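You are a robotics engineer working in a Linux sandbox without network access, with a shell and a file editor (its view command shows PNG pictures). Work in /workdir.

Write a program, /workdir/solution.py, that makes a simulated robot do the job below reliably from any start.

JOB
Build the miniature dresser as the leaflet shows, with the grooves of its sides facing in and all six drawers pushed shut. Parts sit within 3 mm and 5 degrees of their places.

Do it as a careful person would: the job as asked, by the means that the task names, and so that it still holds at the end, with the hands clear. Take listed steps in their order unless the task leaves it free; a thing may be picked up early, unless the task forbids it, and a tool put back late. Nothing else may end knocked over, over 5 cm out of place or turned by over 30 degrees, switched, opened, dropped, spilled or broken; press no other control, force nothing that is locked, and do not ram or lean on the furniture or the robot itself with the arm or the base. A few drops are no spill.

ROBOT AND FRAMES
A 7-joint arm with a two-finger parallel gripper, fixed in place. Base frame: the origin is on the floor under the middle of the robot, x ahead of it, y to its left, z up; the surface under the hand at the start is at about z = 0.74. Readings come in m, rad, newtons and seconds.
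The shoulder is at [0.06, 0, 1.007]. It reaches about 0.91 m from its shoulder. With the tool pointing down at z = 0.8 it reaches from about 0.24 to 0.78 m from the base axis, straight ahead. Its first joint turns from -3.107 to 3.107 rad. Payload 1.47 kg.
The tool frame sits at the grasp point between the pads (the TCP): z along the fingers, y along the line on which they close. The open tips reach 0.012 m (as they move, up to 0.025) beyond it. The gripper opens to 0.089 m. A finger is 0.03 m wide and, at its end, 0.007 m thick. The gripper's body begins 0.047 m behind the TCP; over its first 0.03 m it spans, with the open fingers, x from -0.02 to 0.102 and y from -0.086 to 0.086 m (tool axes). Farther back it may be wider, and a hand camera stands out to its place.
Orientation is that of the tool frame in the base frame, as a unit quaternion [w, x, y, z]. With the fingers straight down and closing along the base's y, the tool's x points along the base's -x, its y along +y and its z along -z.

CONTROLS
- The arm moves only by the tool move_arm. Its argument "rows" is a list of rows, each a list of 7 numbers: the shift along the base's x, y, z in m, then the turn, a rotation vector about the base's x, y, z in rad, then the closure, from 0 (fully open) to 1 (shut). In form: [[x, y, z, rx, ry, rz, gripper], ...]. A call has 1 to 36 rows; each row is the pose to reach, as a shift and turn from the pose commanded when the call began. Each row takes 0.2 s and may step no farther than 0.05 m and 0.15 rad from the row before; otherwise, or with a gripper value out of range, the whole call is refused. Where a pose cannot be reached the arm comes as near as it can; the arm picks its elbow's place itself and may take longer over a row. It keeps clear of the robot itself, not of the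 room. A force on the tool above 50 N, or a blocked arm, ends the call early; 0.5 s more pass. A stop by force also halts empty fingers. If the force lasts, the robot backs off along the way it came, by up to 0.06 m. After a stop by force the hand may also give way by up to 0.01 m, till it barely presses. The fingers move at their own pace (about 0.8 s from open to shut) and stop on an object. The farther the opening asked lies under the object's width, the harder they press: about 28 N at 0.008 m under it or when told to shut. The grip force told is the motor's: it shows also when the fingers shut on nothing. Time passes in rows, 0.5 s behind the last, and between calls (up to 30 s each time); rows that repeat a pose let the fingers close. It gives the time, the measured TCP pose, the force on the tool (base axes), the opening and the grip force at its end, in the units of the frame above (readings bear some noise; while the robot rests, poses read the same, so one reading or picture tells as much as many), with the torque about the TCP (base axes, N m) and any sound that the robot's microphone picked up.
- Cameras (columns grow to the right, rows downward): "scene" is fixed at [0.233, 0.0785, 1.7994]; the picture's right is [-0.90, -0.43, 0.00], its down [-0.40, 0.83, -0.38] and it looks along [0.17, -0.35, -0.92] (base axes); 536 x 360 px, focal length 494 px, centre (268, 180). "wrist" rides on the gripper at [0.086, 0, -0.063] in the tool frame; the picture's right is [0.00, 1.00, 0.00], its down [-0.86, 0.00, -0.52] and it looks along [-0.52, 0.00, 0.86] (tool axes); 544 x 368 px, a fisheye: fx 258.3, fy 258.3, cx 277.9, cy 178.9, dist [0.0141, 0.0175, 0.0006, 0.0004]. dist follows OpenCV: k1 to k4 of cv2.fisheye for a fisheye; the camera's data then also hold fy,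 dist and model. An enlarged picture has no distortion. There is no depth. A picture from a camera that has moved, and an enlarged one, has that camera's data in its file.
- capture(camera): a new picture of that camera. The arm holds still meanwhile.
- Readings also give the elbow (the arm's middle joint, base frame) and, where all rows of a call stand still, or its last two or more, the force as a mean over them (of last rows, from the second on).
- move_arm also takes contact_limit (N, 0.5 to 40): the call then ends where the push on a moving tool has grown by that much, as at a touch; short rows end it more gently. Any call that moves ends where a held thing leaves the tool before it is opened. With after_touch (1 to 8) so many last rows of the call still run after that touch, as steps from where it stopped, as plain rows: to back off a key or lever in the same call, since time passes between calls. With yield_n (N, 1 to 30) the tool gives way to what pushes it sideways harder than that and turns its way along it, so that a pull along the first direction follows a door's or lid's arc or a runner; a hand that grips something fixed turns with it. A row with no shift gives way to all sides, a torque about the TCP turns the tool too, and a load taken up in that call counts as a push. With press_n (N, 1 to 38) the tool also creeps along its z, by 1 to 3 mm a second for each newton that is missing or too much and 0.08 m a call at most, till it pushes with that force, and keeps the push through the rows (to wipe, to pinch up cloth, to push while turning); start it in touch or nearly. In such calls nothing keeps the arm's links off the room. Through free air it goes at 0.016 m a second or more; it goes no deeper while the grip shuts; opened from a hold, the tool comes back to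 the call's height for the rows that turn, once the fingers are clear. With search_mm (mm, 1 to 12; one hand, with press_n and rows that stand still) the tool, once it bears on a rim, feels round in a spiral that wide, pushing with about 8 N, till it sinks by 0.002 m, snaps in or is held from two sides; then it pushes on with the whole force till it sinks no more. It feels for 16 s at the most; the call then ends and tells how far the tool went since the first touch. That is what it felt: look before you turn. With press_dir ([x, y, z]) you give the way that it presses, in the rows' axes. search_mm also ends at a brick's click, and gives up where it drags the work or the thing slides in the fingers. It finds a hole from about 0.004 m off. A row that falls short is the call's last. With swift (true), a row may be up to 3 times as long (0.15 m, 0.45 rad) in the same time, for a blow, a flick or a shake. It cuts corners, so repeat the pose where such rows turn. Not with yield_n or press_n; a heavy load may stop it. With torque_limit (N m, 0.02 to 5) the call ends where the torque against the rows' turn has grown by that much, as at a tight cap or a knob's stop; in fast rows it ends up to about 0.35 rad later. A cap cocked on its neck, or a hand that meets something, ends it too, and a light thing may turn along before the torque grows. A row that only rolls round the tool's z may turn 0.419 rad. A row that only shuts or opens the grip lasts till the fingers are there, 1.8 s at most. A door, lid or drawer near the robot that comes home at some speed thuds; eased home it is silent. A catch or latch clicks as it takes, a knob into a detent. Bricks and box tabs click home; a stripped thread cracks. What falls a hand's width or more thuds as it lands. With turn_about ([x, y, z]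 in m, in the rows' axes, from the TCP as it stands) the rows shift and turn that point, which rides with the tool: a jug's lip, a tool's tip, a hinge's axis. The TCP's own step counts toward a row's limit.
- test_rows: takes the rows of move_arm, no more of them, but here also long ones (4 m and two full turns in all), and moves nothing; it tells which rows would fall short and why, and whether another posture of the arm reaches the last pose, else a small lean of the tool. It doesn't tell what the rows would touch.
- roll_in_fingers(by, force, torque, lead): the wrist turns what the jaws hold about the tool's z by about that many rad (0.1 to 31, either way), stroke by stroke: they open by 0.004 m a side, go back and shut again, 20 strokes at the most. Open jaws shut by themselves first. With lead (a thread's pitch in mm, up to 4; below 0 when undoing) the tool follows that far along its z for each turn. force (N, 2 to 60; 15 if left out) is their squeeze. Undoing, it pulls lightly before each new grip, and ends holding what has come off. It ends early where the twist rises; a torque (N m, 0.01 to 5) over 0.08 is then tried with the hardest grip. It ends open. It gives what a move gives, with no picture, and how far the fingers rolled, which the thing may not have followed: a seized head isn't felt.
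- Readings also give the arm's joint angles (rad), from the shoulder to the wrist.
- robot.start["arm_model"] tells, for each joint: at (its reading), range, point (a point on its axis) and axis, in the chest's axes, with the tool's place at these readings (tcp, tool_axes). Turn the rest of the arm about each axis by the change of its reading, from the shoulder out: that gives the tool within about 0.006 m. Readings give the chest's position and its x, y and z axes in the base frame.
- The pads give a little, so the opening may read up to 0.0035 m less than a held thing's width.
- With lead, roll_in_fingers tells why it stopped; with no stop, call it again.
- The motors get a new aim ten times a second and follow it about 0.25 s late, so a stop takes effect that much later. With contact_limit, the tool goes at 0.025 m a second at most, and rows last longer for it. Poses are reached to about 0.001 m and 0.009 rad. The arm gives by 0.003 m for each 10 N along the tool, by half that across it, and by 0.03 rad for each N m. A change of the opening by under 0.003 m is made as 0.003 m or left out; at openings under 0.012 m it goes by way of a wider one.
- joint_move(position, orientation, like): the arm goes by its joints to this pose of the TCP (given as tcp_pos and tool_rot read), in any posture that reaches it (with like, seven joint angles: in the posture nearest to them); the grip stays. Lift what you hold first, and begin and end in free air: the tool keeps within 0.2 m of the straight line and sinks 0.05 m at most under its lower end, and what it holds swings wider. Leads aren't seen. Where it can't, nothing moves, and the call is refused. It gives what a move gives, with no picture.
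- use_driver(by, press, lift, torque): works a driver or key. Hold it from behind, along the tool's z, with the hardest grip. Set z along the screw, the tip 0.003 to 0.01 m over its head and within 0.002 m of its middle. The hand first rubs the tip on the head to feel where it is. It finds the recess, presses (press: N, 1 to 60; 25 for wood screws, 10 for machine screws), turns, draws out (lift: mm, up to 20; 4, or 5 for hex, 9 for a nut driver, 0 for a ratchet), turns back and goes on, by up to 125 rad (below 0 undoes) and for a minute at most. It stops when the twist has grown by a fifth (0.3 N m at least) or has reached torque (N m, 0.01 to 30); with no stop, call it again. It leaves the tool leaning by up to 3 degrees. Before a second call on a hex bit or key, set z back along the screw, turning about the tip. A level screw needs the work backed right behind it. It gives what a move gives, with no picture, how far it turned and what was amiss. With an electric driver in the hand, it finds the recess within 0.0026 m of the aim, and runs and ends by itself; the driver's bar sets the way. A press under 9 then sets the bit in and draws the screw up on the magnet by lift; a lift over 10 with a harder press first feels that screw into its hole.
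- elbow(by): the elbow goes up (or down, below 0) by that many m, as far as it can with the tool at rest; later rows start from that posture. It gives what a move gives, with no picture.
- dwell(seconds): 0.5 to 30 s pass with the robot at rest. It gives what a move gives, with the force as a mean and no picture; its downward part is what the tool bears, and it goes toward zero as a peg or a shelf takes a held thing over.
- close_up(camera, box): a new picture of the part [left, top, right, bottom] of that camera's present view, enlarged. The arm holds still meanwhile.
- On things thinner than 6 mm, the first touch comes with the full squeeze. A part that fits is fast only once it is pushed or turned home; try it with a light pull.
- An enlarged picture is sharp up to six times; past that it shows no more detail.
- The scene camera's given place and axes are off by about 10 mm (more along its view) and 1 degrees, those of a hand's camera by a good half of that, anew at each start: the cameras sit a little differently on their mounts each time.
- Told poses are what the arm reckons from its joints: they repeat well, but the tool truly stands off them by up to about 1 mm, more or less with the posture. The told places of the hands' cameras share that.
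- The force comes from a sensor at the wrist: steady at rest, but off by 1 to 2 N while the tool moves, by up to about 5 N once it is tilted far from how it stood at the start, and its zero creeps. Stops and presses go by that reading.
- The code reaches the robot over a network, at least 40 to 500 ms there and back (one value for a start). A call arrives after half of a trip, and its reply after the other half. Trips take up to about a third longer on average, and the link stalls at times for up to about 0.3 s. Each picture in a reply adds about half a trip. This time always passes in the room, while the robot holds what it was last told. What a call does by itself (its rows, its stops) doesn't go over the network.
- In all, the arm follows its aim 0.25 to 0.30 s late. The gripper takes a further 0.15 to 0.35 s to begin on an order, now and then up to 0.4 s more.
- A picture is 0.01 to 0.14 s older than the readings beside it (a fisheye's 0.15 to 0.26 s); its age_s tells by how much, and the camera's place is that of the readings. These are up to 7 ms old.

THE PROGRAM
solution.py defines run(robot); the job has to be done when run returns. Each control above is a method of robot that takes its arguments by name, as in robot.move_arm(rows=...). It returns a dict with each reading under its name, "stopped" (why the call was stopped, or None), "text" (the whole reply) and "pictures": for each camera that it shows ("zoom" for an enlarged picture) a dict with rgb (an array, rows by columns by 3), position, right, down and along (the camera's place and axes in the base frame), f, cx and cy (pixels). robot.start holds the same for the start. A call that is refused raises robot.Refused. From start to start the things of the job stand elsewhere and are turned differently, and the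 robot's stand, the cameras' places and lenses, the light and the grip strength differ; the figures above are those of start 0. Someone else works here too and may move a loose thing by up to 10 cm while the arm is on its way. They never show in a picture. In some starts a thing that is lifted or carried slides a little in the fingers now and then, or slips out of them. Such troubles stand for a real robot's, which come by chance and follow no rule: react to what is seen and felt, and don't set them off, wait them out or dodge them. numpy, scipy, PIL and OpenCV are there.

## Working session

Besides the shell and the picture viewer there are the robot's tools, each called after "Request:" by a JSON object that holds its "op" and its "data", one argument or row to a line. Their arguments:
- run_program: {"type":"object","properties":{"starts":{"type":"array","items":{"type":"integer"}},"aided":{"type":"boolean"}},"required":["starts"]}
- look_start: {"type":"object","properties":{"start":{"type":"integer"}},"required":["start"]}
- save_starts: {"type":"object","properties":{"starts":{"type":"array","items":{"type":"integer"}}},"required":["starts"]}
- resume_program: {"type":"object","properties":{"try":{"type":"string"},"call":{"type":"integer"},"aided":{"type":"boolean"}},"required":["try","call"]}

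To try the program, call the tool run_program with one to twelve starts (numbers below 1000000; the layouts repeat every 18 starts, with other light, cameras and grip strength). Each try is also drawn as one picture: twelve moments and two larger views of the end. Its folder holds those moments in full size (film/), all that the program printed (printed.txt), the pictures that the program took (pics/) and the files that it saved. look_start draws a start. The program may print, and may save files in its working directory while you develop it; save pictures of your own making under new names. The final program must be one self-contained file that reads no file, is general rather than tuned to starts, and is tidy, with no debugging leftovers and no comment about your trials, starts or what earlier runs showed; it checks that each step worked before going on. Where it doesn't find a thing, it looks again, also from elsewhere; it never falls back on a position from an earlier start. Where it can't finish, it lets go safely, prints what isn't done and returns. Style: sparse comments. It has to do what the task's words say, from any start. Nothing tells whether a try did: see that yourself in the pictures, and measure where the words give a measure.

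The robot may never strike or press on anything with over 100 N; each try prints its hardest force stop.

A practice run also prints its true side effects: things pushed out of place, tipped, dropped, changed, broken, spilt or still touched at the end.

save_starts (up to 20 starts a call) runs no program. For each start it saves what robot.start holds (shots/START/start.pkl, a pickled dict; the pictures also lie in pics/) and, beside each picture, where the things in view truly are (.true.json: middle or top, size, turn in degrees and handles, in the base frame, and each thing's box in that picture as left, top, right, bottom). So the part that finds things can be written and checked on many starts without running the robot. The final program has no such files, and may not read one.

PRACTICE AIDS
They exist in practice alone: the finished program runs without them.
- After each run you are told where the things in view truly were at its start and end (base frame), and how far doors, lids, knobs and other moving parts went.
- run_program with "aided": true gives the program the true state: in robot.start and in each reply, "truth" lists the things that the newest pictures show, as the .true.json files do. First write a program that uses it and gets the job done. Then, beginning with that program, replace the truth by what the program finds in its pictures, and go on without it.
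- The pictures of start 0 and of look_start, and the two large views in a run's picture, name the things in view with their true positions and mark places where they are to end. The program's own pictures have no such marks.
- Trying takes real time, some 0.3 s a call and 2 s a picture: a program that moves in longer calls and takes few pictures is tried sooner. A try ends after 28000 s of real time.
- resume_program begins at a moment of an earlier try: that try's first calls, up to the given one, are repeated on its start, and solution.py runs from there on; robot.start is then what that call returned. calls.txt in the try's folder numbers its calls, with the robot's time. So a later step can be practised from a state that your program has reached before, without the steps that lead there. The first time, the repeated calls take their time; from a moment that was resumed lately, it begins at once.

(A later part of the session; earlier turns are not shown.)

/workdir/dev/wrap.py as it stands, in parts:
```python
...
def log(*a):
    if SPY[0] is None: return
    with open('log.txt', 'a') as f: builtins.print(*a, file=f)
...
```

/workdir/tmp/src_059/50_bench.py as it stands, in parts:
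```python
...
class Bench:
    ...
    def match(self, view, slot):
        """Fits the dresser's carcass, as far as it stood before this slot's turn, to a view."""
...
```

Request:
{"op": "run_program", "data": {
  "starts": [119,120,121,122,126,127,128,129],
  "aided": true
}}

```text
start 119: the program ran to its end; ended at 847 s after 529 calls; force stops 0; side effects: none; picture: runs/061_start119/film.png
truly, at the start (base frame, m): dresser side middle [0.223, 0.576, 0.805], turned -45.0 degrees; dresser divider middle [0.177, 0.622, 0.805], turned -45.0 degrees; dresser side middle [0.131, 0.668, 0.805], turned 135.0 degrees; dresser back middle [0.2, 0.723, 0.8], turned -45.0 degrees; dresser top middle [0.132, 0.521, 0.762], turned -45.0 degrees; gallery rail middle [0.032, 0.647, 0.763], turned -45.0 degrees; drawer shelf middle [0.35, 0.301, 0.76], turned -45.0 degrees; drawer shelf middle [0.407, 0.244, 0.76], turned -45.0 degrees; drawer shelf middle [0.463, 0.187, 0.76], turned -45.0 degrees; drawer shelf middle [0.52, 0.131, 0.76], turned -45.0 degrees; miniature drawer middle [0.487, 0.431, 0.762], turned 13.0 degrees; miniature drawer middle [0.608, 0.348, 0.762], turned 121.0 degrees; miniature drawer middle [0.729, 0.26, 0.76], turned 6.0 degrees; miniature drawer middle [0.223, 0.356, 0.762], turned -144.0 degrees; miniature drawer middle [0.503, 0.29, 0.762], turned -45.0 degrees; miniature drawer middle [0.653, 0.213, 0.762], turned 143.0 degrees
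truly, at the end (base frame, m): dresser side middle [0.32, 0.547, 0.813], turned -45.0 degrees; dresser divider middle [0.326, 0.537, 0.825], turned -46.0 degrees; dresser side middle [0.407, 0.462, 0.813], turned 135.0 degrees; dresser back middle [0.198, 0.721, 0.8], turned -45.0 degrees; dresser top middle [0.132, 0.521, 0.762], turned -45.0 degrees; gallery rail middle [0.032, 0.647, 0.763], turned -45.0 degrees; drawer shelf middle [0.35, 0.301, 0.76], turned -45.0 degrees; drawer shelf middle [0.407, 0.244, 0.76], turned -45.0 degrees; drawer shelf middle [0.463, 0.187, 0.76], turned -45.0 degrees; drawer shelf middle [0.52, 0.131, 0.76], turned -45.0 degrees; miniature drawer middle [0.438, 0.366, 0.762], turned 15.0 degrees; miniature drawer middle [0.608, 0.348, 0.762], turned 121.0 degrees; miniature drawer middle [0.729, 0.26, 0.76], turned 6.0 degrees; miniature drawer middle [0.223, 0.356, 0.762], turned -144.0 degrees; miniature drawer middle [0.503, 0.29, 0.762], turned -45.0 degrees; miniature drawer middle [0.653, 0.213, 0.762], turned 143.0 degrees
@100 DROP left side [-61.  -3.  68.]
@124    lies
@160 DROP right side [  2.   8. 182.]
@180    lies side[  7. -72.  15.][  -8.  137. -106.]
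@263 DROP divider [-49.  -8. 193.]
@360    lies
@369 divider: it isn't seen in its place
@466 divider: no divider can be brought to its place
@479 divider: no divider can be brought to its place
@492 divider: no divider can be brought to its place
@504 divider: no divider can be brought to its place
@516 divider: no divider can be brought to its place
@528 divider: no divider can be brought to its place
@528 FAILED the divider couldn't be fitted
@528 drift [ 0.57 -0.8 ] 0.3
@529 Not done: divider, back, top, lower left shelf, lower right shelf, upper left shelf, upper right shelf, bottom left drawer, bottom right drawer, middle left drawer, middle right drawer, upper left drawer, upper right drawer, rail.
@529 t 847.3

start 120: the program ran to its end; ended at 3946 s after 1881 calls; force stops 0; side effects: none; picture: runs/061_start120/film.png
truly, at the start (base frame, m): dresser side middle [0.187, 0.541, 0.805], turned -45.0 degrees; dresser divider middle [0.141, 0.587, 0.805], turned -45.0 degrees; dresser side middle [0.095, 0.633, 0.805], turned 135.0 degrees; dresser back middle [0.164, 0.687, 0.8], turned -45.0 degrees; dresser top middle [0.097, 0.486, 0.762], turned -45.0 degrees; gallery rail middle [-0.004, 0.612, 0.763], turned -45.0 degrees; drawer shelf middle [0.315, 0.265, 0.76], turned -45.0 degrees; drawer shelf middle [0.371, 0.209, 0.76], turned -45.0 degrees; drawer shelf middle [0.428, 0.152, 0.76], turned -45.0 degrees; drawer shelf middle [0.484, 0.095, 0.76], turned -45.0 degrees; miniature drawer middle [0.425, 0.258, 0.762], turned -168.0 degrees; miniature drawer middle [0.523, 0.292, 0.762], turned 119.0 degrees; miniature drawer middle [0.635, 0.316, 0.761], turned 168.0 degrees; miniature drawer middle [0.394, 0.364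, 0.762], turned 50.0 degrees; miniature drawer middle [0.675, 0.218, 0.762], turned -158.0 degrees; miniature drawer middle [0.6, 0.178, 0.762], turned 117.0 degrees
truly, at the end (base frame, m): dresser side middle [0.291, 0.502, 0.813], turned -41.0 degrees; dresser divider middle [0.337, 0.462, 0.813], turned -41.0 degrees; dresser side middle [0.383, 0.422, 0.813], turned 139.0 degrees; dresser back middle [0.396, 0.534, 0.757], turned 47.0 degrees; dresser top middle [0.338, 0.463, 0.863], turned -41.0 degrees; gallery rail middle [0.351, 0.477, 0.874], turned 139.0 degrees; drawer shelf middle [0.312, 0.411, 0.762], turned -22.0 degrees; drawer shelf middle [0.36, 0.442, 0.83], turned 139.0 degrees; drawer shelf middle [0.39, 0.317, 0.756], turned -29.0 degrees; drawer shelf middle [0.376, 0.29, 0.751], turned -118.0 degrees; miniature drawer middle [0.426, 0.257, 0.762], turned -168.0 degrees; miniature drawer middle [0.523, 0.292, 0.762], turned 120.0 degrees; miniature drawer middle [0.635, 0.316, 0.76], turned 168.0 degrees; miniature drawer middle [0.2, 0.363, 0.762], turned 45.0 degrees; miniature drawer middle [0.675, 0.218, 0.761], turned -158.0 degrees; miniature drawer middle [0.6, 0.178, 0.762], turned 117.0 degrees
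@105 DROP left side [-113.  -32.   65.]
@127    lies
@164 DROP right side [ 63.  -3. 174.]
@183    lies side[62. -3. 43.][  0.   0. 180.]
@219 DROP divider [-131.  -22.  193.]
@240    lies divider[-129.   65.    4.][  4. 126. 125.]
@297 back: the arm was stopped on its way (stopped in row 20: the held thing left the tool; the commanded pose is now the measured one)
@325 back: the fingers didn't get hold of the back
@354 back: the fingers didn't get hold of the back
@397 back: the fingers didn't get hold of the back
@433 back: the fingers didn't get hold of the back
@460 back: the fingers didn't get hold of the back
@493 back: no back can be brought to its place
@493 FAILED the back couldn't be fitted
@505 DROP top [-108.  -84.  147.]
@518    lies top[-108.  -87.   -9.][   2. -178.  -22.]
@530 DROP top [ 10.  -7. 139.]
@557    lies top[11. -6. 94.][-0. -0.  1.]
@569 DROP top [ 11.  -5. 119.]
@588    lies top[10. -6. 94.][-0. -0.  1.]
@624 DROP rail [-116.  -11.  138.]
@644    lies rail[-117.  -14.   -1.][-0. -8. -4.]
@656 DROP rail [-123.   28.  138.]
@672    lies rail[-74.  75. -12.][-85. -37.  35.]
@681 rail: the arm didn't get there (out of reach)
@708 rail: the arm didn't get there (out of reach)
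@739 rail: the rail isn't where it was
@793 DROP rail [ 26.   9. 171.]
@813    lies rail[ 26.  -4. 103.][  -6. -123.  126.]
@868 DROP lower left shelf [100. -52. 140.]
@881    lies shelf[161. -97. -17.][ -4.   4. -73.]
@895 DROP lower left shelf [ 47. -63. 140.]
@1045    lies shelf[152. -70. -14.][171.  24.   3.] shelf[ 135. -158.   -8.][ -0. 179.  -2.]
@1062 lower left shelf: it isn't seen in its place
@1249 lower left shelf: it doesn't sit in its place
@1278 lower left shelf: it doesn't sit in its place
@1399 lower left shelf: it doesn't sit in its place
@1480 lower left shelf: it doesn't sit in its place
@1515 lower left shelf: it isn't seen in its place
@1697 lower left shelf: it doesn't sit in its place
@1697 FAILED the lower left shelf couldn't be fitted
@1712 DROP upper right shelf [ 81. -93. 100.]
@1735    lies shelf[  39. -127.  -18.][  0.  -0. -18.] shelf[154. -70. -12.][  25. -178.   14.]
@1748 DROP upper right shelf [ 135. -159.   75.]
@1772    lies shelf[ 105. -127.  -11.][-13.   2.  23.] shelf[  39. -126.  -17.][  1.   1. 162.]
@1804 upper right shelf: the shelf isn't seen in the fingers
@1879 drift [11.07 -0.14] 3.8
@1880 The dresser is built and its drawers are shut.
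@1880 t 3945.6

start 121: the program ran to its end; ended at 2502 s after 1204 calls; force stops 0; side effects: none; picture: runs/061_start121/film.png
truly, at the start (base frame, m): dresser side middle [0.415, 0.2, 0.805], turned -90.0 degrees; dresser divider middle [0.415, 0.265, 0.805], turned -90.0 degrees; dresser side middle [0.415, 0.33, 0.805], turned 90.0 degrees; dresser back middle [0.502, 0.32, 0.8], turned -90.0 degrees; dresser top middle [0.312, 0.225, 0.762], turned -90.0 degrees; gallery rail middle [0.33, 0.385, 0.763], turned -90.0 degrees; drawer shelf middle [0.31, -0.085, 0.76], turned -90.0 degrees; drawer shelf middle [0.31, -0.165, 0.76], turned -90.0 degrees; drawer shelf middle [0.31, -0.245, 0.76], turned -90.0 degrees; drawer shelf middle [0.31, -0.325, 0.76], turned -90.0 degrees; miniature drawer middle [0.509, -0.095, 0.762], turned 12.0 degrees; miniature drawer middle [0.486, -0.187, 0.762], turned 83.0 degrees; miniature drawer middle [0.511, -0.354, 0.762], turned -42.0 degrees; miniature drawer middle [0.272, -0.004, 0.762], turned 178.0 degrees; miniature drawer middle [0.411, -0.2, 0.762], turned -90.0 degrees; miniature drawer middle [0.383, -0.349, 0.762], turned 75.0 degrees
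truly, at the end (base frame, m): dresser side middle [0.467, 0.112, 0.813], turned -90.0 degrees; dresser divider middle [0.467, 0.051, 0.813], turned -90.0 degrees; dresser side middle [0.466, -0.01, 0.813], turned 90.0 degrees; dresser back middle [0.495, 0.051, 0.807], turned 90.0 degrees; dresser top middle [0.469, 0.051, 0.863], turned -90.0 degrees; gallery rail middle [0.376, 0.046, 0.755], turned -92.0 degrees; drawer shelf middle [0.467, 0.082, 0.798], turned 90.0 degrees; drawer shelf middle [0.428, -0.097, 0.751], turned -7.0 degrees; drawer shelf middle [0.371, -0.006, 0.751], turned 36.0 degrees; drawer shelf middle [0.507, -0.101, 0.751], turned -158.0 degrees; miniature drawer middle [0.506, 0.201, 0.762], turned 0.0 degrees; miniature drawer middle [0.486, -0.187, 0.762], turned 83.0 degrees; miniature drawer middle [0.511, -0.354, 0.762], turned -42.0 degrees; miniature drawer middle [0.271, -0.004, 0.762], turned 178.0 degrees; miniature drawer middle [0.411, -0.2, 0.762], turned -90.0 degrees; miniature drawer middle [0.383, -0.349, 0.762], turned 75.0 degrees
@107 DROP left side [-116.  -32.   66.]
@129    lies
@165 DROP right side [-276.  -47.  178.]
@182    lies side[-341.    6.  -16.][-115.   23.  115.]
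@241 DROP divider [-53.  -4. 201.]
@257    lies divider[-47.  65.   4.][ 62. -80. -79.]
@267 divider: it can't be fitted as it is held
@311 back: the arm was stopped on its way (out of reach)
@369 DROP top [-25. -12. 143.]
@382    lies top[-24. -69. -15.][ -6. 180.   1.]
@414 DROP top [ -1.  -1. 141.]
@427    lies top[-1.  0. 94.][ 0. -0. -0.]
@439 DROP top [ -1.   0. 119.]
@452    lies top[-1.  0. 94.][  1. 180.  -1.]
@488 DROP rail [-23.  19. 138.]
@505    lies rail[-23.  19. 114.][-0.  0. -0.]
@520 DROP rail [ -0.  19. 125.]
@634    lies rail[  5.  19. 108.][-0.  1. -0.]
@646 DROP rail [ -0.  19. 129.]
@669    lies rail[ -4.  19. 114.][-0.  0. -1.]
@678 rail: the rail has slid in the fingers
@711 rail: the rail isn't seen in the fingers
@750 rail: the rail has slid in the fingers
@784 rail: the rail isn't seen in the fingers
@827 rail: the rail has slid in the fingers
@869 rail: no rail can be brought to its place
@882 rail: no rail can be brought to its place
@882 FAILED the rail couldn't be fitted
@897 DROP lower left shelf [ 52. -83. 145.]
@911    lies shelf[ -10. -126.  -18.][ 114. -135.   -8.] shelf[ 215. -158.   -9.][-0.  3. -0.]
@924 DROP lower left shelf [ 90. -78. 148.]
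@942    lies shelf[ 55. -98. -17.][  0.  -1. 126.]
@989 DROP upper right shelf [ 169. -126.  103.]
@1003    lies shelf[144. -58. -19.][-138. -115.    0.]
@1017 DROP upper right shelf [ 30. -95.  61.]
@1033    lies shelf[144. -57. -17.][137. 113.  -2.] shelf[  24. -146.   -6.][ 88. 129. -21.]
@1044 upper right shelf: the fingers didn't get hold of the shelf
@1067 upper right shelf: the fingers didn't get hold of the rail
@1109 upper right shelf: the fingers didn't get hold of the shelf
@1132 upper right shelf: the fingers didn't get hold of the shelf
@1155 upper right shelf: the fingers didn't get hold of the shelf
@1178 upper right shelf: the fingers didn't get hold of the shelf
@1201 upper right shelf: the fingers didn't get hold of the shelf
@1201 FAILED the upper right shelf couldn't be fitted
@1201 drift [-0.55  1.87] -0.3
@1203 The dresser is built and its drawers are shut.
@1203 t 2501.9

start 122: the program ran to its end; ended at 1446 s after 796 calls; force stops 0; side effects: none; picture: runs/061_start122/film.png
truly, at the start (base frame, m): dresser side middle [0.258, 0.541, 0.805], turned -45.0 degrees; dresser divider middle [0.212, 0.587, 0.805], turned -45.0 degrees; dresser side middle [0.166, 0.633, 0.805], turned 135.0 degrees; dresser back middle [0.235, 0.687, 0.8], turned -45.0 degrees; dresser top middle [0.168, 0.486, 0.762], turned -45.0 degrees; gallery rail middle [0.067, 0.612, 0.763], turned -45.0 degrees; drawer shelf middle [0.385, 0.265, 0.76], turned -45.0 degrees; drawer shelf middle [0.442, 0.209, 0.76], turned -45.0 degrees; drawer shelf middle [0.499, 0.152, 0.76], turned -45.0 degrees; drawer shelf middle [0.555, 0.095, 0.76], turned -45.0 degrees; miniature drawer middle [0.55, 0.371, 0.762], turned 147.0 degrees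; miniature drawer middle [0.619, 0.31, 0.762], turned -125.0 degrees; miniature drawer middle [0.706, 0.172, 0.76], turned -8.0 degrees; miniature drawer middle [0.242, 0.316, 0.762], turned -40.0 degrees; miniature drawer middle [0.5, 0.3, 0.762], turned -100.0 degrees; miniature drawer middle [0.594, 0.218, 0.762], turned 180.0 degrees
truly, at the end (base frame, m): dresser side middle [0.357, 0.513, 0.813], turned -45.0 degrees; dresser divider middle [0.401, 0.47, 0.813], turned 135.0 degrees; dresser side middle [0.443, 0.426, 0.813], turned 135.0 degrees; dresser back middle [0.421, 0.489, 0.807], turned 135.0 degrees; dresser top middle [0.402, 0.471, 0.863], turned -45.0 degrees; gallery rail middle [0.415, 0.484, 0.874], turned -45.0 degrees; drawer shelf middle [0.313, 0.406, 0.751], turned 163.0 degrees; drawer shelf middle [0.324, 0.447, 0.754], turned 144.0 degrees; drawer shelf middle [0.379, 0.492, 0.798], turned 134.0 degrees; drawer shelf middle [0.423, 0.448, 0.83], turned -46.0 degrees; miniature drawer middle [0.55, 0.371, 0.762], turned 147.0 degrees; miniature drawer middle [0.619, 0.31, 0.762], turned -125.0 degrees; miniature drawer middle [0.706, 0.172, 0.76], turned -8.0 degrees; miniature drawer middle [0.242, 0.316, 0.762], turned -40.0 degrees; miniature drawer middle [0.5, 0.3, 0.762], turned -100.0 degrees; miniature drawer middle [0.594, 0.218, 0.762], turned 180.0 degrees
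@110 DROP left side [-81. -14.  69.]
@132    lies side[-81. -14.  36.][-0.  0. -1.]
@170 DROP right side [61. -4. 96.]
@193    lies side[61. 79. 12.][  -0. -133. -121.]
@256 DROP divider [ 1. -2. 78.]
@280    lies divider[ 1. -3. 43.][  0.  -0. 180.]
@347 DROP top [  1.  -1. 138.]
@363    lies top[ 1. -1. 94.][-1.  0.  0.]
@375 DROP top [  1.  -1. 119.]
@391    lies top[ 1. -1. 94.][   0. -180.    0.]
@403 DROP top [  1.  -2. 119.]
@420    lies top[ 2. -1. 94.][-0. -0. -0.]
@455 DROP rail [ -9.  16. 176.]
@474    lies rail[ -9.  16. 114.][  0.   0. 180.]
@486 DROP rail [ -1.  17. 130.]
@512    lies rail[  1.  18. 106.][-0. -0. -0.]
@524 DROP rail [  1.  18. 130.]
@541    lies rail[  1.  18. 106.][  0.   0. 180.]
@580 DROP lower left shelf [ 40. -94.  98.]
@600    lies shelf[ 216. -157.   -8.][179.   0.   1.] shelf[ -13. -108.  -17.][-174.  -42.    1.]
@616 DROP lower left shelf [-31. -66.  33.]
@636    lies shelf[-35. -73. -14.][-7. -3. 10.] shelf[ -14. -109.  -17.][  44. -175.   -0.]
@693 DROP upper right shelf [ 32. -64.  62.]
@716    lies shelf[-35. -73. -15.][   3.   -8. -170.] shelf[ 27. -77. -15.][174.  21.  -6.]
@731 DROP upper right shelf [ 27. -78.  15.]
@756    lies shelf[-36. -73. -15.][   4.   -7. -171.] shelf[ 25. -84. -15.][-1.  5. 12.]
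@794 drift [1.44 1.15] -0.2
@795 The dresser is built and its drawers are shut.
@795 t 1445.5

start 126: the program ran to its end; ended at 1240 s after 616 calls; force stops 0; side effects: none; picture: runs/061_start126/film.png
truly, at the start (base frame, m): dresser side middle [0.506, -0.152, 0.805], turned -135.0 degrees; dresser divider middle [0.552, -0.106, 0.805], turned -135.0 degrees; dresser side middle [0.597, -0.06, 0.805], turned 45.0 degrees; dresser back middle [0.652, -0.129, 0.8], turned -135.0 degrees; dresser top middle [0.45, -0.062, 0.762], turned -135.0 degrees; gallery rail middle [0.576, 0.039, 0.763], turned -135.0 degrees; drawer shelf middle [0.23, -0.279, 0.76], turned -135.0 degrees; drawer shelf middle [0.173, -0.336, 0.76], turned -135.0 degrees; drawer shelf middle [0.117, -0.392, 0.76], turned -135.0 degrees; drawer shelf middle [0.06, -0.449, 0.76], turned -135.0 degrees; miniature drawer middle [0.336, -0.493, 0.762], turned -139.0 degrees; miniature drawer middle [0.061, -0.344, 0.76], turned 50.0 degrees; miniature drawer middle [0.2, -0.603, 0.762], turned 15.0 degrees; miniature drawer middle [0.545, -0.204, 0.762], turned 136.0 degrees; miniature drawer middle [0.23, -0.419, 0.762], turned -150.0 degrees; miniature drawer middle [0.094, -0.533, 0.762], turned -85.0 degrees
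truly, at the end (base frame, m): dresser side middle [0.541, -0.268, 0.773], turned -125.0 degrees; dresser divider middle [0.556, -0.102, 0.805], turned -135.0 degrees; dresser side middle [0.478, -0.251, 0.813], turned -135.0 degrees; dresser back middle [0.651, -0.128, 0.8], turned -135.0 degrees; dresser top middle [0.45, -0.062, 0.762], turned -135.0 degrees; gallery rail middle [0.576, 0.039, 0.763], turned -135.0 degrees; drawer shelf middle [0.23, -0.279, 0.76], turned -135.0 degrees; drawer shelf middle [0.173, -0.336, 0.76], turned -135.0 degrees; drawer shelf middle [0.117, -0.392, 0.76], turned -135.0 degrees; drawer shelf middle [0.06, -0.449, 0.76], turned -135.0 degrees; miniature drawer middle [0.305, -0.504, 0.762], turned -135.0 degrees; miniature drawer middle [0.061, -0.344, 0.76], turned 49.0 degrees; miniature drawer middle [0.2, -0.603, 0.762], turned 15.0 degrees; miniature drawer middle [0.548, -0.199, 0.762], turned 140.0 degrees; miniature drawer middle [0.199, -0.461, 0.762], turned -165.0 degrees; miniature drawer middle [0.094, -0.533, 0.762], turned -85.0 degrees
@126 DROP left side [-145.  -50.  122.]
@149    lies side[-184.  -49.   33.][ -1. -39.  -1.]
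@196 right side: the side isn't where it was
@270 right side: the side isn't seen in the fingers
@318 DROP right side [-102.  -32.  192.]
@418    lies
@426 right side: it isn't seen in its place
@504 right side: no side can be brought to its place
@523 right side: no side can be brought to its place
@538 right side: no side can be brought to its place
@570 right side: the fingers didn't get hold of the side
@591 right side: the fingers didn't get hold of the side
@615 right side: the fingers didn't get hold of the side
@615 FAILED the right side couldn't be fitted
@615 drift [-0.17  0.65] -0.2
@616 Not done: right side, divider, back, top, lower left shelf, lower right shelf, upper left shelf, upper right shelf, bottom left drawer, bottom right drawer, middle left drawer, middle right drawer, upper left drawer, upper right drawer, rail.
@616 t 1240.2

start 127: the program ran to its end; ended at 1860 s after 961 calls; force stops 0; side effects: none; picture: runs/061_start127/film.png
truly, at the start (base frame, m): dresser side middle [0.223, 0.576, 0.805], turned -45.0 degrees; dresser divider middle [0.177, 0.622, 0.805], turned -45.0 degrees; dresser side middle [0.131, 0.668, 0.805], turned 135.0 degrees; dresser back middle [0.2, 0.723, 0.8], turned -45.0 degrees; dresser top middle [0.132, 0.521, 0.762], turned -45.0 degrees; gallery rail middle [0.032, 0.647, 0.763], turned -45.0 degrees; drawer shelf middle [0.35, 0.301, 0.76], turned -45.0 degrees; drawer shelf middle [0.407, 0.244, 0.76], turned -45.0 degrees; drawer shelf middle [0.463, 0.187, 0.76], turned -45.0 degrees; drawer shelf middle [0.52, 0.131, 0.76], turned -45.0 degrees; miniature drawer middle [0.625, 0.165, 0.761], turned 104.0 degrees; miniature drawer middle [0.582, 0.371, 0.762],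 turned -66.0 degrees; miniature drawer middle [0.676, 0.249, 0.762], turned -180.0 degrees; miniature drawer middle [0.438, 0.342, 0.762], turned 2.0 degrees; miniature drawer middle [0.276, 0.335, 0.762], turned 110.0 degrees; miniature drawer middle [0.542, 0.226, 0.762], turned -137.0 degrees
truly, at the end (base frame, m): dresser side middle [0.319, 0.548, 0.813], turned -45.0 degrees; dresser divider middle [0.364, 0.504, 0.813], turned -45.0 degrees; dresser side middle [0.407, 0.461, 0.813], turned 136.0 degrees; dresser back middle [0.384, 0.524, 0.807], turned 136.0 degrees; dresser top middle [0.302, 0.494, 0.788], turned 39.0 degrees; gallery rail middle [0.032, 0.647, 0.763], turned -45.0 degrees; drawer shelf middle [0.35, 0.301, 0.76], turned -45.0 degrees; drawer shelf middle [0.407, 0.244, 0.76], turned -45.0 degrees; drawer shelf middle [0.463, 0.187, 0.76], turned -45.0 degrees; drawer shelf middle [0.52, 0.131, 0.76], turned -45.0 degrees; miniature drawer middle [0.626, 0.164, 0.761], turned 105.0 degrees; miniature drawer middle [0.676, 0.249, 0.762], turned -180.0 degrees; miniature drawer middle [0.438, 0.342, 0.762], turned 2.0 degrees; miniature drawer middle [0.274, 0.328, 0.762], turned 114.0 degrees; miniature drawer middle [0.542, 0.226, 0.762], turned -137.0 degrees; dresser plinth middle [0.366, 0.506, 0.759], turned -44.0 degrees
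@105 DROP left side [-61.  -3.  70.]
@128    lies
@164 DROP right side [-52.   9. 183.]
@190    lies side[-52. -73.  14.][  -1. -141.  110.]
@238 right side: the arm was stopped on its way (stopped in row 10: the held thing left the tool; the commanded pose is now the measured one)
@290 DROP divider [ -1.  -3. 150.]
@314    lies divider[ 1. -4. 43.][  -0.    0. -179.]
@381 DROP top [-23. -15. 142.]
@397    lies top[ -33. -139.  -15.][-180.    7.   -0.]
@407 top: the arm didn't get there (stopped in row 6: the held thing left the tool; the commanded pose is now the measured one)
@438 DROP top [ -32. -140.   82.]
@451    lies top[ -32. -140.  -15.][179.  -4.   1.]
@466 DROP top [-21. -68. 145.]
@560    lies
@569 top: it isn't seen in its place
@667 top: it isn't seen in its place
@765 top: it isn't seen in its place
@780 top: no top can be brought to its place
@792 top: no top can be brought to its place
@875 top: no top can be brought to its place
@960 top: no top can be brought to its place
@960 FAILED the top couldn't be fitted
@960 drift [ 1.17 -1.46] 0.4
@961 Not done: top, lower left shelf, lower right shelf, upper left shelf, upper right shelf, bottom left drawer, bottom right drawer, middle left drawer, middle right drawer, upper left drawer, upper right drawer, rail.
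@961 t 1860.2

start 128: the program ran to its end; ended at 2145 s after 1190 calls; force stops 0; side effects: none; picture: runs/061_start128/film.png
truly, at the start (base frame, m): dresser side middle [0.415, 0.35, 0.805], turned -90.0 degrees; dresser divider middle [0.415, 0.415, 0.805], turned -90.0 degrees; dresser side middle [0.415, 0.48, 0.805], turned 90.0 degrees; dresser back middle [0.502, 0.47, 0.8], turned -90.0 degrees; dresser top middle [0.312, 0.375, 0.762], turned -90.0 degrees; gallery rail middle [0.33, 0.535, 0.763], turned -90.0 degrees; drawer shelf middle [0.31, 0.065, 0.76], turned -90.0 degrees; drawer shelf middle [0.31, -0.015, 0.76], turned -90.0 degrees; drawer shelf middle [0.31, -0.095, 0.76], turned -90.0 degrees; drawer shelf middle [0.31, -0.175, 0.76], turned -90.0 degrees; miniature drawer middle [0.518, 0.065, 0.762], turned -151.0 degrees; miniature drawer middle [0.262, 0.138, 0.762], turned 177.0 degrees; miniature drawer middle [0.576, -0.162, 0.76], turned -166.0 degrees; miniature drawer middle [0.413, -0.005, 0.762], turned -164.0 degrees; miniature drawer middle [0.432, -0.229, 0.76], turned -164.0 degrees; miniature drawer middle [0.399, -0.132, 0.762], turned 111.0 degrees
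truly, at the end (base frame, m): dresser side middle [0.468, 0.261, 0.813], turned -89.0 degrees; dresser divider middle [0.468, 0.201, 0.813], turned 91.0 degrees; dresser side middle [0.469, 0.14, 0.813], turned 91.0 degrees; dresser back middle [0.496, 0.201, 0.807], turned -89.0 degrees; dresser top middle [0.47, 0.201, 0.863], turned 91.0 degrees; gallery rail middle [0.445, -0.084, 0.763], turned -89.0 degrees; drawer shelf middle [0.469, 0.232, 0.798], turned 91.0 degrees; drawer shelf middle [0.367, -0.015, 0.751], turned -36.0 degrees; drawer shelf middle [0.469, 0.17, 0.83], turned 90.0 degrees; drawer shelf middle [0.393, -0.138, 0.76], turned -55.0 degrees; miniature drawer middle [0.52, -0.191, 0.762], turned -150.0 degrees; miniature drawer middle [0.262, 0.138, 0.762], turned 177.0 degrees; miniature drawer middle [0.492, 0.05, 0.762], turned 180.0 degrees; miniature drawer middle [0.297, 0.247, 0.762], turned -150.0 degrees; miniature drawer middle [0.403, -0.192, 0.762], turned -152.0 degrees; miniature drawer middle [0.509, 0.35, 0.762], turned 120.0 degrees
@110 DROP left side [-78. -11.  71.]
@132    lies side[-80. -10.  36.][-0.  0.  2.]
@168 DROP right side [ 31.   5. 182.]
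@232    lies side[31.  6. 56.][ -0.  -0. 179.]
@268 DROP divider [-214.  -53.   99.]
@290    lies divider[-214.  -29.    4.][ -0. 127. 127.]
@322 divider: the arm was stopped on its way (stopped in row 6: the held thing left the tool; the commanded pose is now the measured one)
@433 DROP top [-66. -41. 142.]
@517    lies top[-60. -64. -16.][ -0.  -0. 178.]
@528 top: the arm was stopped on its way (stopped in row 5: the held thing left the tool; the commanded pose is now the measured one)
@556 DROP top [ -1.   0. 139.]
@569    lies top[-1. -0. 94.][  -0. -180.   -1.]
@604 DROP rail [-102.    3.  142.]
@628    lies rail[-215.    4.   -5.][   1. -174.    0.]
@859 rail: no rail can be brought to its place
@873 rail: no rail can be brought to its place
@886 rail: no rail can be brought to its place
@899 rail: no rail can be brought to its place
@911 rail: no rail can be brought to its place
@923 rail: no rail can be brought to its place
@935 rail: no rail can be brought to its place
@947 rail: no rail can be brought to its place
@959 rail: no rail can be brought to its place
@971 rail: no rail can be brought to its place
@983 rail: no rail can be brought to its place
@995 rail: no rail can be brought to its place
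@995 FAILED the rail couldn't be fitted
@1008 DROP lower left shelf [ 296. -156.   42.]
@1029    lies shelf[ 294. -156.   -9.][  -0.    2. -179.] shelf[ 136. -156.   -8.][   2.   -0. -180.]
@1043 DROP lower left shelf [ 215. -155.   88.]
@1061    lies shelf[216. -99. -18.][-1. -0. 55.] shelf[ 136. -156.   -8.][  -0.    0. -180.]
@1110 DROP upper right shelf [ 348. -128.  142.]
@1125    lies shelf[339. -73.  -8.][169.  54.  19.]
@1138 DROP upper right shelf [131. -62. 138.]
@1155    lies shelf[ 56. -92. -17.][   0.   -5. -161.]
@1188 drift [-0.6   4.33] 0.7
@1189 The dresser is built and its drawers are shut.
@1189 t 2145.2

start 129: the program ran to its end; ended at 2741 s after 1408 calls; force stops 0; side effects: none; picture: runs/061_start129/film.png
truly, at the start (base frame, m): dresser side middle [0.117, 0.612, 0.805], turned -45.0 degrees; dresser divider middle [0.071, 0.658, 0.805], turned -45.0 degrees; dresser side middle [0.025, 0.704, 0.805], turned 135.0 degrees; dresser back middle [0.094, 0.758, 0.8], turned -45.0 degrees; dresser top middle [0.026, 0.556, 0.762], turned -45.0 degrees; gallery rail middle [-0.074, 0.682, 0.763], turned -45.0 degrees; drawer shelf middle [0.244, 0.336, 0.76], turned -45.0 degrees; drawer shelf middle [0.301, 0.279, 0.76], turned -45.0 degrees; drawer shelf middle [0.357, 0.223, 0.76], turned -45.0 degrees; drawer shelf middle [0.414, 0.166, 0.76], turned -45.0 degrees; miniature drawer middle [0.378, 0.476, 0.762], turned 28.0 degrees; miniature drawer middle [0.142, 0.395, 0.762], turned -156.0 degrees; miniature drawer middle [0.459, 0.387, 0.762], turned 20.0 degrees; miniature drawer middle [0.216, 0.256, 0.76], turned 33.0 degrees; miniature drawer middle [0.397, 0.326, 0.762], turned -45.0 degrees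; miniature drawer middle [0.546, 0.238, 0.762], turned -20.0 degrees
truly, at the end (base frame, m): dresser side middle [0.213, 0.583, 0.813], turned -46.0 degrees; dresser divider middle [0.256, 0.539, 0.813], turned -46.0 degrees; dresser side middle [0.299, 0.496, 0.813], turned 135.0 degrees; dresser back middle [0.275, 0.558, 0.807], turned -46.0 degrees; dresser top middle [0.258, 0.541, 0.863], turned -46.0 degrees; gallery rail middle [0.271, 0.554, 0.874], turned -46.0 degrees; drawer shelf middle [0.278, 0.517, 0.83], turned -46.0 degrees; drawer shelf middle [0.234, 0.561, 0.798], turned 134.0 degrees; drawer shelf middle [0.44, 0.297, 0.751], turned -44.0 degrees; drawer shelf middle [0.241, 0.49, 0.773], turned 134.0 degrees; miniature drawer middle [0.378, 0.476, 0.762], turned 28.0 degrees; miniature drawer middle [0.093, 0.369, 0.759], turned -174.0 degrees; miniature drawer middle [0.459, 0.387, 0.762], turned 20.0 degrees; miniature drawer middle [0.216, 0.256, 0.76], turned 33.0 degrees; miniature drawer middle [0.393, 0.327, 0.762], turned -44.0 degrees; miniature drawer middle [0.546, 0.238, 0.762], turned -20.0 degrees
@103 DROP left side [-61.  -3.  68.]
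@126    lies
@163 DROP right side [ 62.  -4. 113.]
@186    lies side[62. -2. 44.][  -0.   -0. -180.]
@222 DROP divider [-68.  -7. 180.]
@235    lies divider[-126.   57.  -15.][-50. -80. -50.]
@359 DROP top [-173. -156.   55.]
@372    lies top[-173. -157.   -6.][-0.  0. -0.]
@384 DROP top [-18. -15. 142.]
@400    lies top[ -14. -114.  -15.][176. -38.  -0.]
@413 DROP top [-10. -55. 144.]
@481    lies top[ -45. -129.  -15.][ 0.  0. 64.]
@490 top: the arm didn't get there (stopped in row 6: the held thing left the tool; the commanded pose is now the measured one)
@546 DROP rail [-45.  13. 140.]
@565    lies rail[-45.  12. 114.][-0.  0. -1.]
@580 DROP rail [  0.  15. 125.]
@646    lies rail[ -0.  16. 106.][  0.   0. 179.]
@658 DROP rail [ -0.  15. 129.]
@677    lies rail[  0.  15. 106.][  0.   0. 179.]
@719 DROP lower left shelf [-33. -69.  50.]
@751    lies shelf[-32. -89. -17.][   3. -180.   -3.] shelf[ 136. -157.   -8.][  -0.   -0. -180.]
@763 DROP lower left shelf [ 296. -156.  134.]
@784    lies shelf[299. -37.  -4.][ -43.   -3. -168.]
@795 lower left shelf: the arm was stopped on its way (stopped in row 6: the held thing left the tool; the commanded pose is now the measured one)
@865 DROP upper right shelf [ 34. -72.  59.]
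@885    lies shelf[ 33. -85. -18.][-174.  -31.    1.] shelf[-32. -89. -17.][   3. -180.   -2.]
@894 upper right shelf: the fingers didn't get hold of the shelf
@922 upper right shelf: the fingers didn't get hold of the shelf
@953 upper right shelf: the fingers didn't get hold of the shelf
@985 upper right shelf: the fingers didn't get hold of the shelf
@1016 upper right shelf: the fingers didn't get hold of the shelf
@1045 DROP upper right shelf [ 30. -71.  59.]
@1065    lies shelf[  34. -103.  -17.][164. -56.  -3.] shelf[-35. -90. -17.][-1. -0.  3.]
@1073 upper right shelf: the fingers didn't get hold of the shelf
@1099 upper right shelf: the fingers didn't get hold of the shelf
@1127 upper right shelf: the fingers didn't get hold of the shelf
@1177 upper right shelf: the shelf isn't seen in the fingers
@1351 upper right shelf: it isn't seen in its place
@1406 drift [-0.13 -2.43] -0.6
@1408 The dresser is built and its drawers are shut.
@1408 t 2741.3
```

```bash
cd /workdir; cat > tmp/show.sh <<'E'
#!/bin/bash
# run from to: condensed log
awk -v a=$2 -v b=$3 '{ if (match($0,/\[[0-9]+\] /)) { n=substr($0,RSTART+1,RLENGTH-3)+0 } } n>=a && n<=b' runs/$1/log.txt | grep -E "${4:-take|!!|==|STOP|set down|  fit }" | sed 's/  */ /g; s/q=\[[^]]*\]//; s/move_arm //; s/; the commanded.*//' | cut -c1-${5:-170}
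E
chmod +x tmp/show.sh; tmp/show.sh 061_start129 880 955; echo; tmp/show.sh 061_start121 1030 1070
```

```text
 fit 285 @885 base+: d=[-0.45 0.02 0.16][-0.01 0. -0.04] sup=0.74 bal=0.57 ev=90 n=305
 fit 286 @885 base+: d=[-0.46 1.99 0.16][-0.02 0. -0.06] sup=0.73 bal=0.53 ev=86 n=302
 fit 287 @885 base+: d=[-0.51 1.62 0.07][-0. 0. -0.25] sup=0.36 bal=0.30 ev=11 n=299
 fit 288 @885 base+: d=[1.56 1.76 0.02][-0. 0. -0.18] sup=0.37 bal=0.31 ev=11 n=301
 fit 289 @885 base+: d=[-0.48 1.94 0.05][-0.01 -0. 0.09] sup=0.35 bal=0.28 ev=7 n=300
 fit 290 @885 base+: d=[-0.43 2.02 0.05][-0. -0. 0.23] sup=0.35 bal=0.29 ev=7 n=300
!! lies shelf[ 33. -85. -18.][-174. -31. 1.] shelf[-32. -89. -17.][ 3. -180. -2.]
== upper right shelf mark 885 t=1643
 take shelf[-32. -89. -17.][ 3. -180. -2.] cost 3.19 room 9 g [ -0. -25. 21.] [-0. 0. -1.] [ 1.37 0.25 -0. 2.15 -0.01 0.72 -2.58]
 fit 291 @890 shelf: d=[-0. -0.16 -0.01][-2.09 -0.44 -0.05] sup=0.77 bal=0.52 ev=97 n=373
!! upper right shelf: the fingers didn't get hold of the shelf
 fit 292 @913 base+: d=[ 0.05 -0.03 0.11][-0.01 0. 0.01] sup=0.73 bal=0.54 ev=89 n=314
 fit 293 @913 base+: d=[0.06 1.94 0.11][-0.02 0. -0.01] sup=0.73 bal=0.51 ev=88 n=310
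 fit 294 @913 base+: d=[1.87 1.45 0.05][-0. 0.01 -0.39] sup=0.36 bal=0.27 ev=9 n=291
 fit 295 @913 base+: d=[-0.13 1.5 0.06][-0. 0. -0.38] sup=0.36 bal=0.30 ev=9 n=309
 fit 296 @913 base+: d=[-1.9 1.85 0.06][-0.01 -0. 0.12] sup=0.35 bal=0.28 ev=6 n=293
 fit 297 @913 base+: d=[-1.99 1.9 0.04][-0. -0. 0.14] sup=0.34 bal=0.27 ev=5 n=292
== upper right shelf mark 913 t=1695
 take shelf[ 33. -85. -17.][-1. 1. 20.] cost 3.38 room 9 g [ -0. -26. 21.] [ 0. 0.1 -0.99] [ 1.23 0.11 0. 2.36 0.01 0.58 -3.05]
 fit 298 @918 shelf: d=[ 0.25 -0.29 -0.44][ 0.44 -0.53 -0.04] sup=0.77 bal=0.66 ev=94 n=363
!! upper right shelf: the fingers didn't get hold of the shelf
 fit 299 @945 base+: d=[0.18 0.13 0.08][-0.01 0. -0.02] sup=0.74 bal=0.57 ev=94 n=313
 fit 300 @945 base+: d=[0.17 2.11 0.09][-0.02 0. -0.04] sup=0.73 bal=0.52 ev=88 n=306
 fit 301 @945 base+: d=[0.03 1.69 0.04][-0. 0. -0.33] sup=0.36 bal=0.30 ev=10 n=304
 fit 302 @945 base+: d=[2.03 1.55 0.02][-0. 0. -0.49] sup=0.37 bal=0.25 ev=10 n=289
 fit 303 @945 base+: d=[-1.76 2.06 0.06][-0.01 -0. 0.13] sup=0.34 bal=0.27 ev=5 n=300
 fit 304 @945 base+: d=[-1.84 2.09 0.04][-0. -0. 0.16] sup=0.34 bal=0.28 ev=6 n=300
== upper right shelf mark 945 t=1753
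!! make room upper right shelf
 take shelf[299. -36. -3.][172. 11. -44.] cost 1.72 room 9 g [-0. -0. 22.] [ 0. -0. -1.] [ 0.39 0.44 0.03 1.86 0.47 1.14 -2.32]
 fit 305 @949 shelf: d=[ 0.17 0.62 -0.06][-0.07 0.21 -0.04] sup=0.67 bal=0.56 ev=86 n=387
!! upper right shelf: the fingers didn't get hold of the shelf

 fit 359 @1033 base+: d=[-0.04 0.56 0.12][ 0. -0. -0.05] sup=0.81 bal=0.61 ev=80 n=257
 fit 360 @1033 base+: d=[-0.04 0.56 0.12][ 0. -0. -0.05] sup=0.81 bal=0.61 ev=80 n=257
 fit 361 @1033 base+: d=[-0.04 0.51 -0.01][-0. -0. -0.02] sup=0.40 bal=0.36 ev=13 n=261
 fit 362 @1033 base+: d=[-0.02 0.57 -0. ][ 0. -0. 0.02] sup=0.40 bal=0.36 ev=13 n=256
 fit 363 @1033 base+: d=[-0.16 2.48 0.06][-0.01 0.01 -0.59] sup=0.28 bal=0.15 ev=-15 n=398
 fit 364 @1033 base+: d=[ 5.29 2.43 -0.05][-0.01 -0. -0.71] sup=0.29 bal=0.15 ev=-11 n=383
!! lies shelf[144. -57. -17.][137. 113. -2.] shelf[ 24. -146. -6.][ 88. 129. -21.]
== upper right shelf mark 1033 t=2178
 take shelf[144. -57. -17.][137. 113. -2.] cost 5.22 room 9 g [ -0. -26. 22.] [ 0. 0.1 -0.99] [-0.37 -0.06 -0.01 2.52 0.11 0.74 1.3 ]
 fit 365 @1040 shelf: d=[ 1.44 -1.65 -1.24][2.7 0.71 0.42] sup=0.86 bal=0.65 ev=107 n=368
 [1042] rows=1 lim=None t=2201.3 p=[ 406.3 -121.1 775.8] F=[-0.1 0.2 1.8] w=47.3  STOP stopped in row 1: the held thing left the tool
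!! upper right shelf: the fingers didn't get hold of the shelf
 fit 366 @1059 base+: d=[ 0.1 -0.15 0.02][0. 0. 0.01] sup=0.82 bal=0.65 ev=83 n=256
 fit 367 @1059 base+: d=[ 0.1 -0.15 0.02][0. 0. 0.01] sup=0.82 bal=0.65 ev=83 n=256
 fit 368 @1059 base+: d=[ 0.08 0.75 -0.02][-0. -0. 0.19] sup=0.21 bal=0.17 ev=-11 n=253
 fit 369 @1059 base+: d=[ 3.22 -3.06 0.02][ 0. -0. 9.1] sup=0.35 bal=0.30 ev=4 n=270
 fit 370 @1059 base+: d=[0.22 3.47 0.11][ 0.01 -0. -0.06] sup=0.23 bal=0.16 ev=-13 n=321
 fit 371 @1059 base+: d=[ 0.96 4.92 -0.17][-0.01 -0. 1.26] sup=0.27 bal=0.13 ev=-5 n=299
== upper right shelf mark 1059 t=2227
!! make room upper right shelf
 take rail[ -1. -23. 102.][91. 1. 1.] cost 2.56 room 9 g [27. 24. 5.] [ 0. -1. 0.01] [ 0.06 -0.26 -0. 2.35 -0. 1.05 1.6 ]
 fit 372 @1063 rail: d=[1.02 0.17 0.06][-0.57 -0.28 -0.06] sup=0.80 bal=0.55 ev=62 n=232
!! upper right shelf: the fingers didn't get hold of the rail
```

```bash
cd /workdir; tmp/show.sh 061_start121 665 752; echo; tmp/show.sh 061_start128 625 760 "take|!!|==|STOP|set down"
```

```text
 fit 220 @669 base+: d=[-0.02 -0.32 -0.02][-0. 0. 0.32] sup=0.84 bal=0.67 ev=81 n=206
 fit 221 @669 base+: d=[-0.01 1.65 -0.01][0.01 0. 0.32] sup=0.82 bal=0.61 ev=80 n=202
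 fit 222 @669 base+: d=[0. 0.93 0.15][-0. -0.01 1.5 ] sup=0.28 bal=0.16 ev=-13 n=374
 fit 223 @669 base+: d=[9.27 1.28 0.06][-0. -0. 1.76] sup=0.29 bal=0.19 ev=-9 n=397
 fit 224 @669 base+: d=[-0.25 1.76 0.04][0.01 0. 1.24] sup=0.35 bal=0.29 ev=6 n=232
 fit 225 @669 base+: d=[-0.65 1.46 0.03][0. 0. 2.32] sup=0.41 bal=0.32 ev=15 n=236
!! lies rail[ -4. 19. 114.][-0. 0. -1.]
== rail mark 669 t=1408
 take rail[ -4. 19. 114.][-0. 0. -1.] cost 0.37 room 9 g [ 0. 0. 30.] [ 0. 0. -1.] [ 0.13 -0.12 -0. 2.17 0. 1.09 -1.44]
 fit 226 @673 rail: d=[-0.01 0.06 -0.01][0.65 0. 0.01] sup=0.83 bal=0.51 ev=52 n=170
 fit 227 @673 rail: d=[-0.53 -0. 0.15][ 0. -0.06 0. ] sup=0.87 bal=0.69 ev=56 n=173
 fit 228 @678 rail held: d=[-0.01 0.87 0. ][-1.27 -0. -0.48] sup=0.40 bal=0.26 ev=11 n=116
 fit 229 @678 rail held: d=[2.1 0. 2.49][ 0. -0.41 -0. ] sup=0.52 bal=0.44 ev=17 n=82
 fit 230 @678 rail held: d=[-0.01 0.87 0. ][-1.27 -0. -0.48] sup=0.40 bal=0.26 ev=11 n=116
 fit 231 @678 rail held: d=[ 3.91 0.01 -4.56][-0. -1.89 0. ] sup=0.26 bal=0.27 ev=1 n=103
!! rail: the rail has slid in the fingers
 fit 232 @680 rail held: d=[-0. -0.02 0. ][-0. -0. 0.02] sup=0.70 bal=0.58 ev=30 n=152
 fit 233 @680 rail held: d=[-0.03 0. 0.13][ 0. -0.05 0. ] sup=0.70 bal=0.54 ev=30 n=161
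 fit 234 @680 rail held: d=[-0. -0.02 0. ][-0. -0. 0.02] sup=0.70 bal=0.58 ev=30 n=152
 fit 235 @680 rail held: d=[-0.05 0. 0.22][-0. -0.1 0. ] sup=0.70 bal=0.55 ev=30 n=161
 set down [ -4.44 19.34 107.47]
 [681] rows=36 lim=4.0 t=1433.0 p=[487.4 54.4 915.7] F=[0.6 0.5 0.4] w=5.3  STOP stopped in row 10: the force on the tool changed by as much as was asked
 fit 236 @700 base+: d=[-0.15 0.29 0. ][0. 0. 0.02] sup=0.81 bal=0.62 ev=85 n=255
 fit 237 @700 base+: d=[-0.15 2.26 -0. ][0.01 0. 0.01] sup=0.80 bal=0.57 ev=82 n=246
 fit 238 @700 base+: d=[1.76 2.24 0.04][ 0.01 -0. 0.02] sup=0.37 bal=0.27 ev=6 n=248
 fit 239 @700 base+: d=[1.93 2.41 0.05][ 0.01 -0. -0.21] sup=0.38 bal=0.28 ev=7 n=248
 fit 240 @700 base+: d=[-0.13 2.15 0.04][ 0. 0. -0.14] sup=0.41 bal=0.34 ev=17 n=246
 fit 241 @700 base+: d=[ 1.93 2.18 -0.02][ 0. 0. -0.14] sup=0.41 bal=0.30 ev=15 n=229
== rail mark 700 t=1472
 take rail[ -4. 20. 114.][-0. -0. -1.] cost 1.77 room 9 g [ 0. 0. 30.] [ 0. 0. -1.] [ 0.13 -0.12 -0. 2.17 -0. 1.09 1.7 ]
 fit 242 @706 rail: d=[-0. 0.06 -0. ][-0.66 -0. -0.07] sup=0.78 bal=0.28 ev=55 n=173
 fit 243 @706 rail: d=[-0.95 -0. -0.17][-0. 0.01 0. ] sup=0.83 bal=0.66 ev=61 n=173
 fit 244 @711 rail held: d=[ 0. 2.04 -0. ][-0.28 0. 0.49] sup=0.30 bal=0.16 ev=0 n=91
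 fit 245 @711 rail held: d=[ 0.01 0. -0.05][-0. 0. 0.] sup=0.30 bal=0.16 ev=0 n=92
 fit 246 @711 rail held: d=[ 0. 2.04 -0. ][-0.28 0. 0.49] sup=0.30 bal=0.16 ev=0 n=91
 fit 247 @711 rail held: d=[1.49 0. 0.26][-0. -0.11 0. ] sup=0.29 bal=0.20 ev=-0 n=95
!! rail: the rail isn't seen in the fingers
 [712] rows=7 lim=None t=1498.7 p=[487.6 54.1 931.4] F=[0.2 0.5 0. ] w=0.0  STOP stopped in row 1: the held thing left the tool
 fit 248 @725 base+: d=[-0.11 0.13 0.06][ 0. -0. 0.01] sup=0.82 bal=0.54 ev=62 n=151
 fit 249 @725 base+: d=[-0.12 2.1 0.06][ 0. 0. -0.] sup=0.81 bal=0.53 ev=61 n=149
 fit 250 @725 base+: d=[0.01 3.41 0.17][-0. -0. 0.02] sup=0.21 bal=0.13 ev=-20 n=339
 fit 251 @725 base+: d=[-0.94 4.88 -0.1 ][-0.01 -0. 1.54] sup=0.27 bal=0.16 ev=-8 n=315
 fit 252 @725 base+: d=[-0.28 2.03 0.06][ 0. -0. 0.1] sup=0.20 bal=0.14 ev=-25 n=327
 fit 253 @725 base+: d=[-1.97 3.5 -0.14][-0. -0. 1.42] sup=0.26 bal=0.16 ev=-9 n=298
== rail mark 725 t=1518
 take rail[ -4. 3. 103.][ 0. -127. 127.] cost 1.46 room 9 g [ 0. -24. 11.] [ 0. 1. -0.] [ 0.13 -0.19 -0. 2.27 0. 1.05 1.69]
 fit 254 @729 rail: d=[ 0.11 -0.1 0.32][-0.27 -0.02 0.04] sup=0.82 bal=0.60 ev=68 n=186
 fit 255 @734 rail held: d=[-0.07 -0.51 0.38][-0.05 0.37 -0.37] sup=0.74 bal=0.61 ev=48 n=162
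 set down [ -0.89 -18.09 101.7 ]
 fit 256 @737 rail held: d=[-0.07 -0.72 0.91][ 0.19 0.28 -0.37] sup=0.79 bal=0.64 ev=49 n=152
 [738] rows=13 lim=4.0 t=1538.9 p=[439.8 50.6 920.2] F=[0.4 0.6 0.2] w=11.6  STOP stopped in row 1: the held thing left the tool
 fit 257 @745 base+: d=[-0.59 0.48 -0. ][ 0.11 -0.09 -0.46] sup=0.67 bal=0.66 ev=140 n=534
 fit 258 @750 rail held: d=[ 0. -0.34 0. ][-1.59 -0. 0.11] sup=0.56 bal=0.28 ev=16 n=133
 fit 259 @750 rail held: d=[0.19 0. 0.24][-0. -0.09 0. ] sup=0.54 bal=0.29 ev=15 n=136
 fit 260 @750 rail held: d=[ 0. -0.34 0. ][-1.59 -0. 0.11] sup=0.56 bal=0.28 ev=16 n=133
 fit 261 @750 rail held: d=[1.57 0.01 0.99][-0. -0.44 0.01] sup=0.57 bal=0.32 ev=17 n=147
!! rail: the rail has slid in the fingers
 fit 262 @752 rail held: d=[-0. -0.01 0.01][-0.03 -0. -0.03] sup=0.79 bal=0.74 ev=37 n=145
 fit 263 @752 rail held: d=[ 0.02 0. -0. ][0. 0.03 0. ] sup=0.70 bal=0.67 ev=30 n=95
 fit 264 @752 rail held: d=[-0. -0.01 0.01][-0.03 -0. -0.03] sup=0.79 bal=0.74 ev=37 n=145
 fit 265 @752 rail held: d=[0.03 0. 0.1 ][0. 0.09 0. ] sup=0.70 bal=0.68 ev=31 n=94
 set down [ -1.78 -16.13 105.9 ]

!! lies rail[-215. 4. -5.][ 1. -174. 0.]
== rail mark 628 t=1172
!! make room rail
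 take rail[-215. 4. -5.][ 1. -174. 0.] cost 1.58 room 3.5 g [28. -0. -4.] [-0.11 0.01 0.99] [ 0.82 0.59 -0. 1.61 0. 0.94 -0.75]
 set down [270.71 55.04 1.4 ]
== rail mark 645 t=1209
!! make room rail
 take rail[270. 55. -5.][ 1. -174. 0.] cost 1.19 room 3.5 g [28. 0. -3.] [-0.11 -0. 0.99] [-0.09 0.17 -0. 2.24 0. 0.73 -1.67]
 set down [ -44.3 -170. 1.37]
 [659] rows=13 lim=4.0 t=1234.6 p=[297.7 275.5 777.9] F=[-0.3 -0.3 0.3] w=4.8  STOP stopped in row 13: the force on the tool changed by as much as was asked
== rail mark 661 t=1239
!! make room rail
 take rail[ -45. -170. -5.][ 1. -174. 0.] cost 1.28 room 3.5 g [28. -0. -3.] [-0.11 0. 0.99] [ 0.85 -0.13 -0. 2.6 -0. 0.67 -0.72]
 set down [270.7 55.01 1.38]
 [676] rows=13 lim=4.0 t=1265.9 p=[520.4 -42.9 776.5] F=[-0.8 -0.3 0.5] w=4.8  STOP stopped in row 13: the force on the tool changed by as much as was asked
== rail mark 678 t=1270
!! make room rail
 take drawer[367. 112. -10.][-10. -10. -76.] cost 0.17 room 9 g [ 0. 0. 32.] [ 0. 0. -1.] [-0.26 0.61 -0.01 1.55 -0.08 1.2 -2.04]
 set down [394.1 40. -20. ]
== rail mark 695 t=1298
!! make room rail
 take drawer[209. -53. -7.][ 0. -0. -74.] cost 0.27 room 9 g [ 0. 0. 32.] [ 0. 0. -1.] [-0.02 -0.17 0. 2.63 -0.01 0.68 -1.86]
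 set down [ -41.45 -167.95 -20. ]
== rail mark 712 t=1330
!! make room rail
 take drawer[139. 52. -7.][ 0. 0. -61.] cost 0.74 room 9 g [ 0. 0. 32.] [ 0. 0. -1.] [ 0.13 0.16 -0. 2.25 -0. 0.73 1.21]
 set down [168.55 -17.95 -20. ]
== rail mark 729 t=1363
!! make room rail
 take drawer[334. -71. -7.][ -0. -0. -159.] cost 0.38 room 9 g [ 0. 0. 32.] [ 0. 0. -1.] [-0.38 -0.14 0. 2.6 -0. 0.69 2.41]
 set down [287.05 -23.55 -20. ]
 [742] rows=13 lim=4.0 t=1387.2 p=[442.8 -86.4 781.3] F=[-0.1 -0.1 0. ] w=51.2  STOP stopped in row 13: the force on the tool changed by as much as was asked
== rail mark 744 t=1391
!! make room rail
 take drawer[287. -23. -7.][ 0. 0. -150.] cost 0.81 room 9 g [ 0. 0. 32.] [ 0. 0. -1.] [-0.22 -0.05 -0. 2.5 -0. 0.69 -0.73]
 set down [-147.95 36.45 -20. ]
 [759] rows=13 lim=4.0 t=1423.0 p=[506.1 348.1 781.1] F=[-0.2 -0.1 0.2] w=51.2  STOP stopped in row 13: the force on the tool changed by as much as was asked
```

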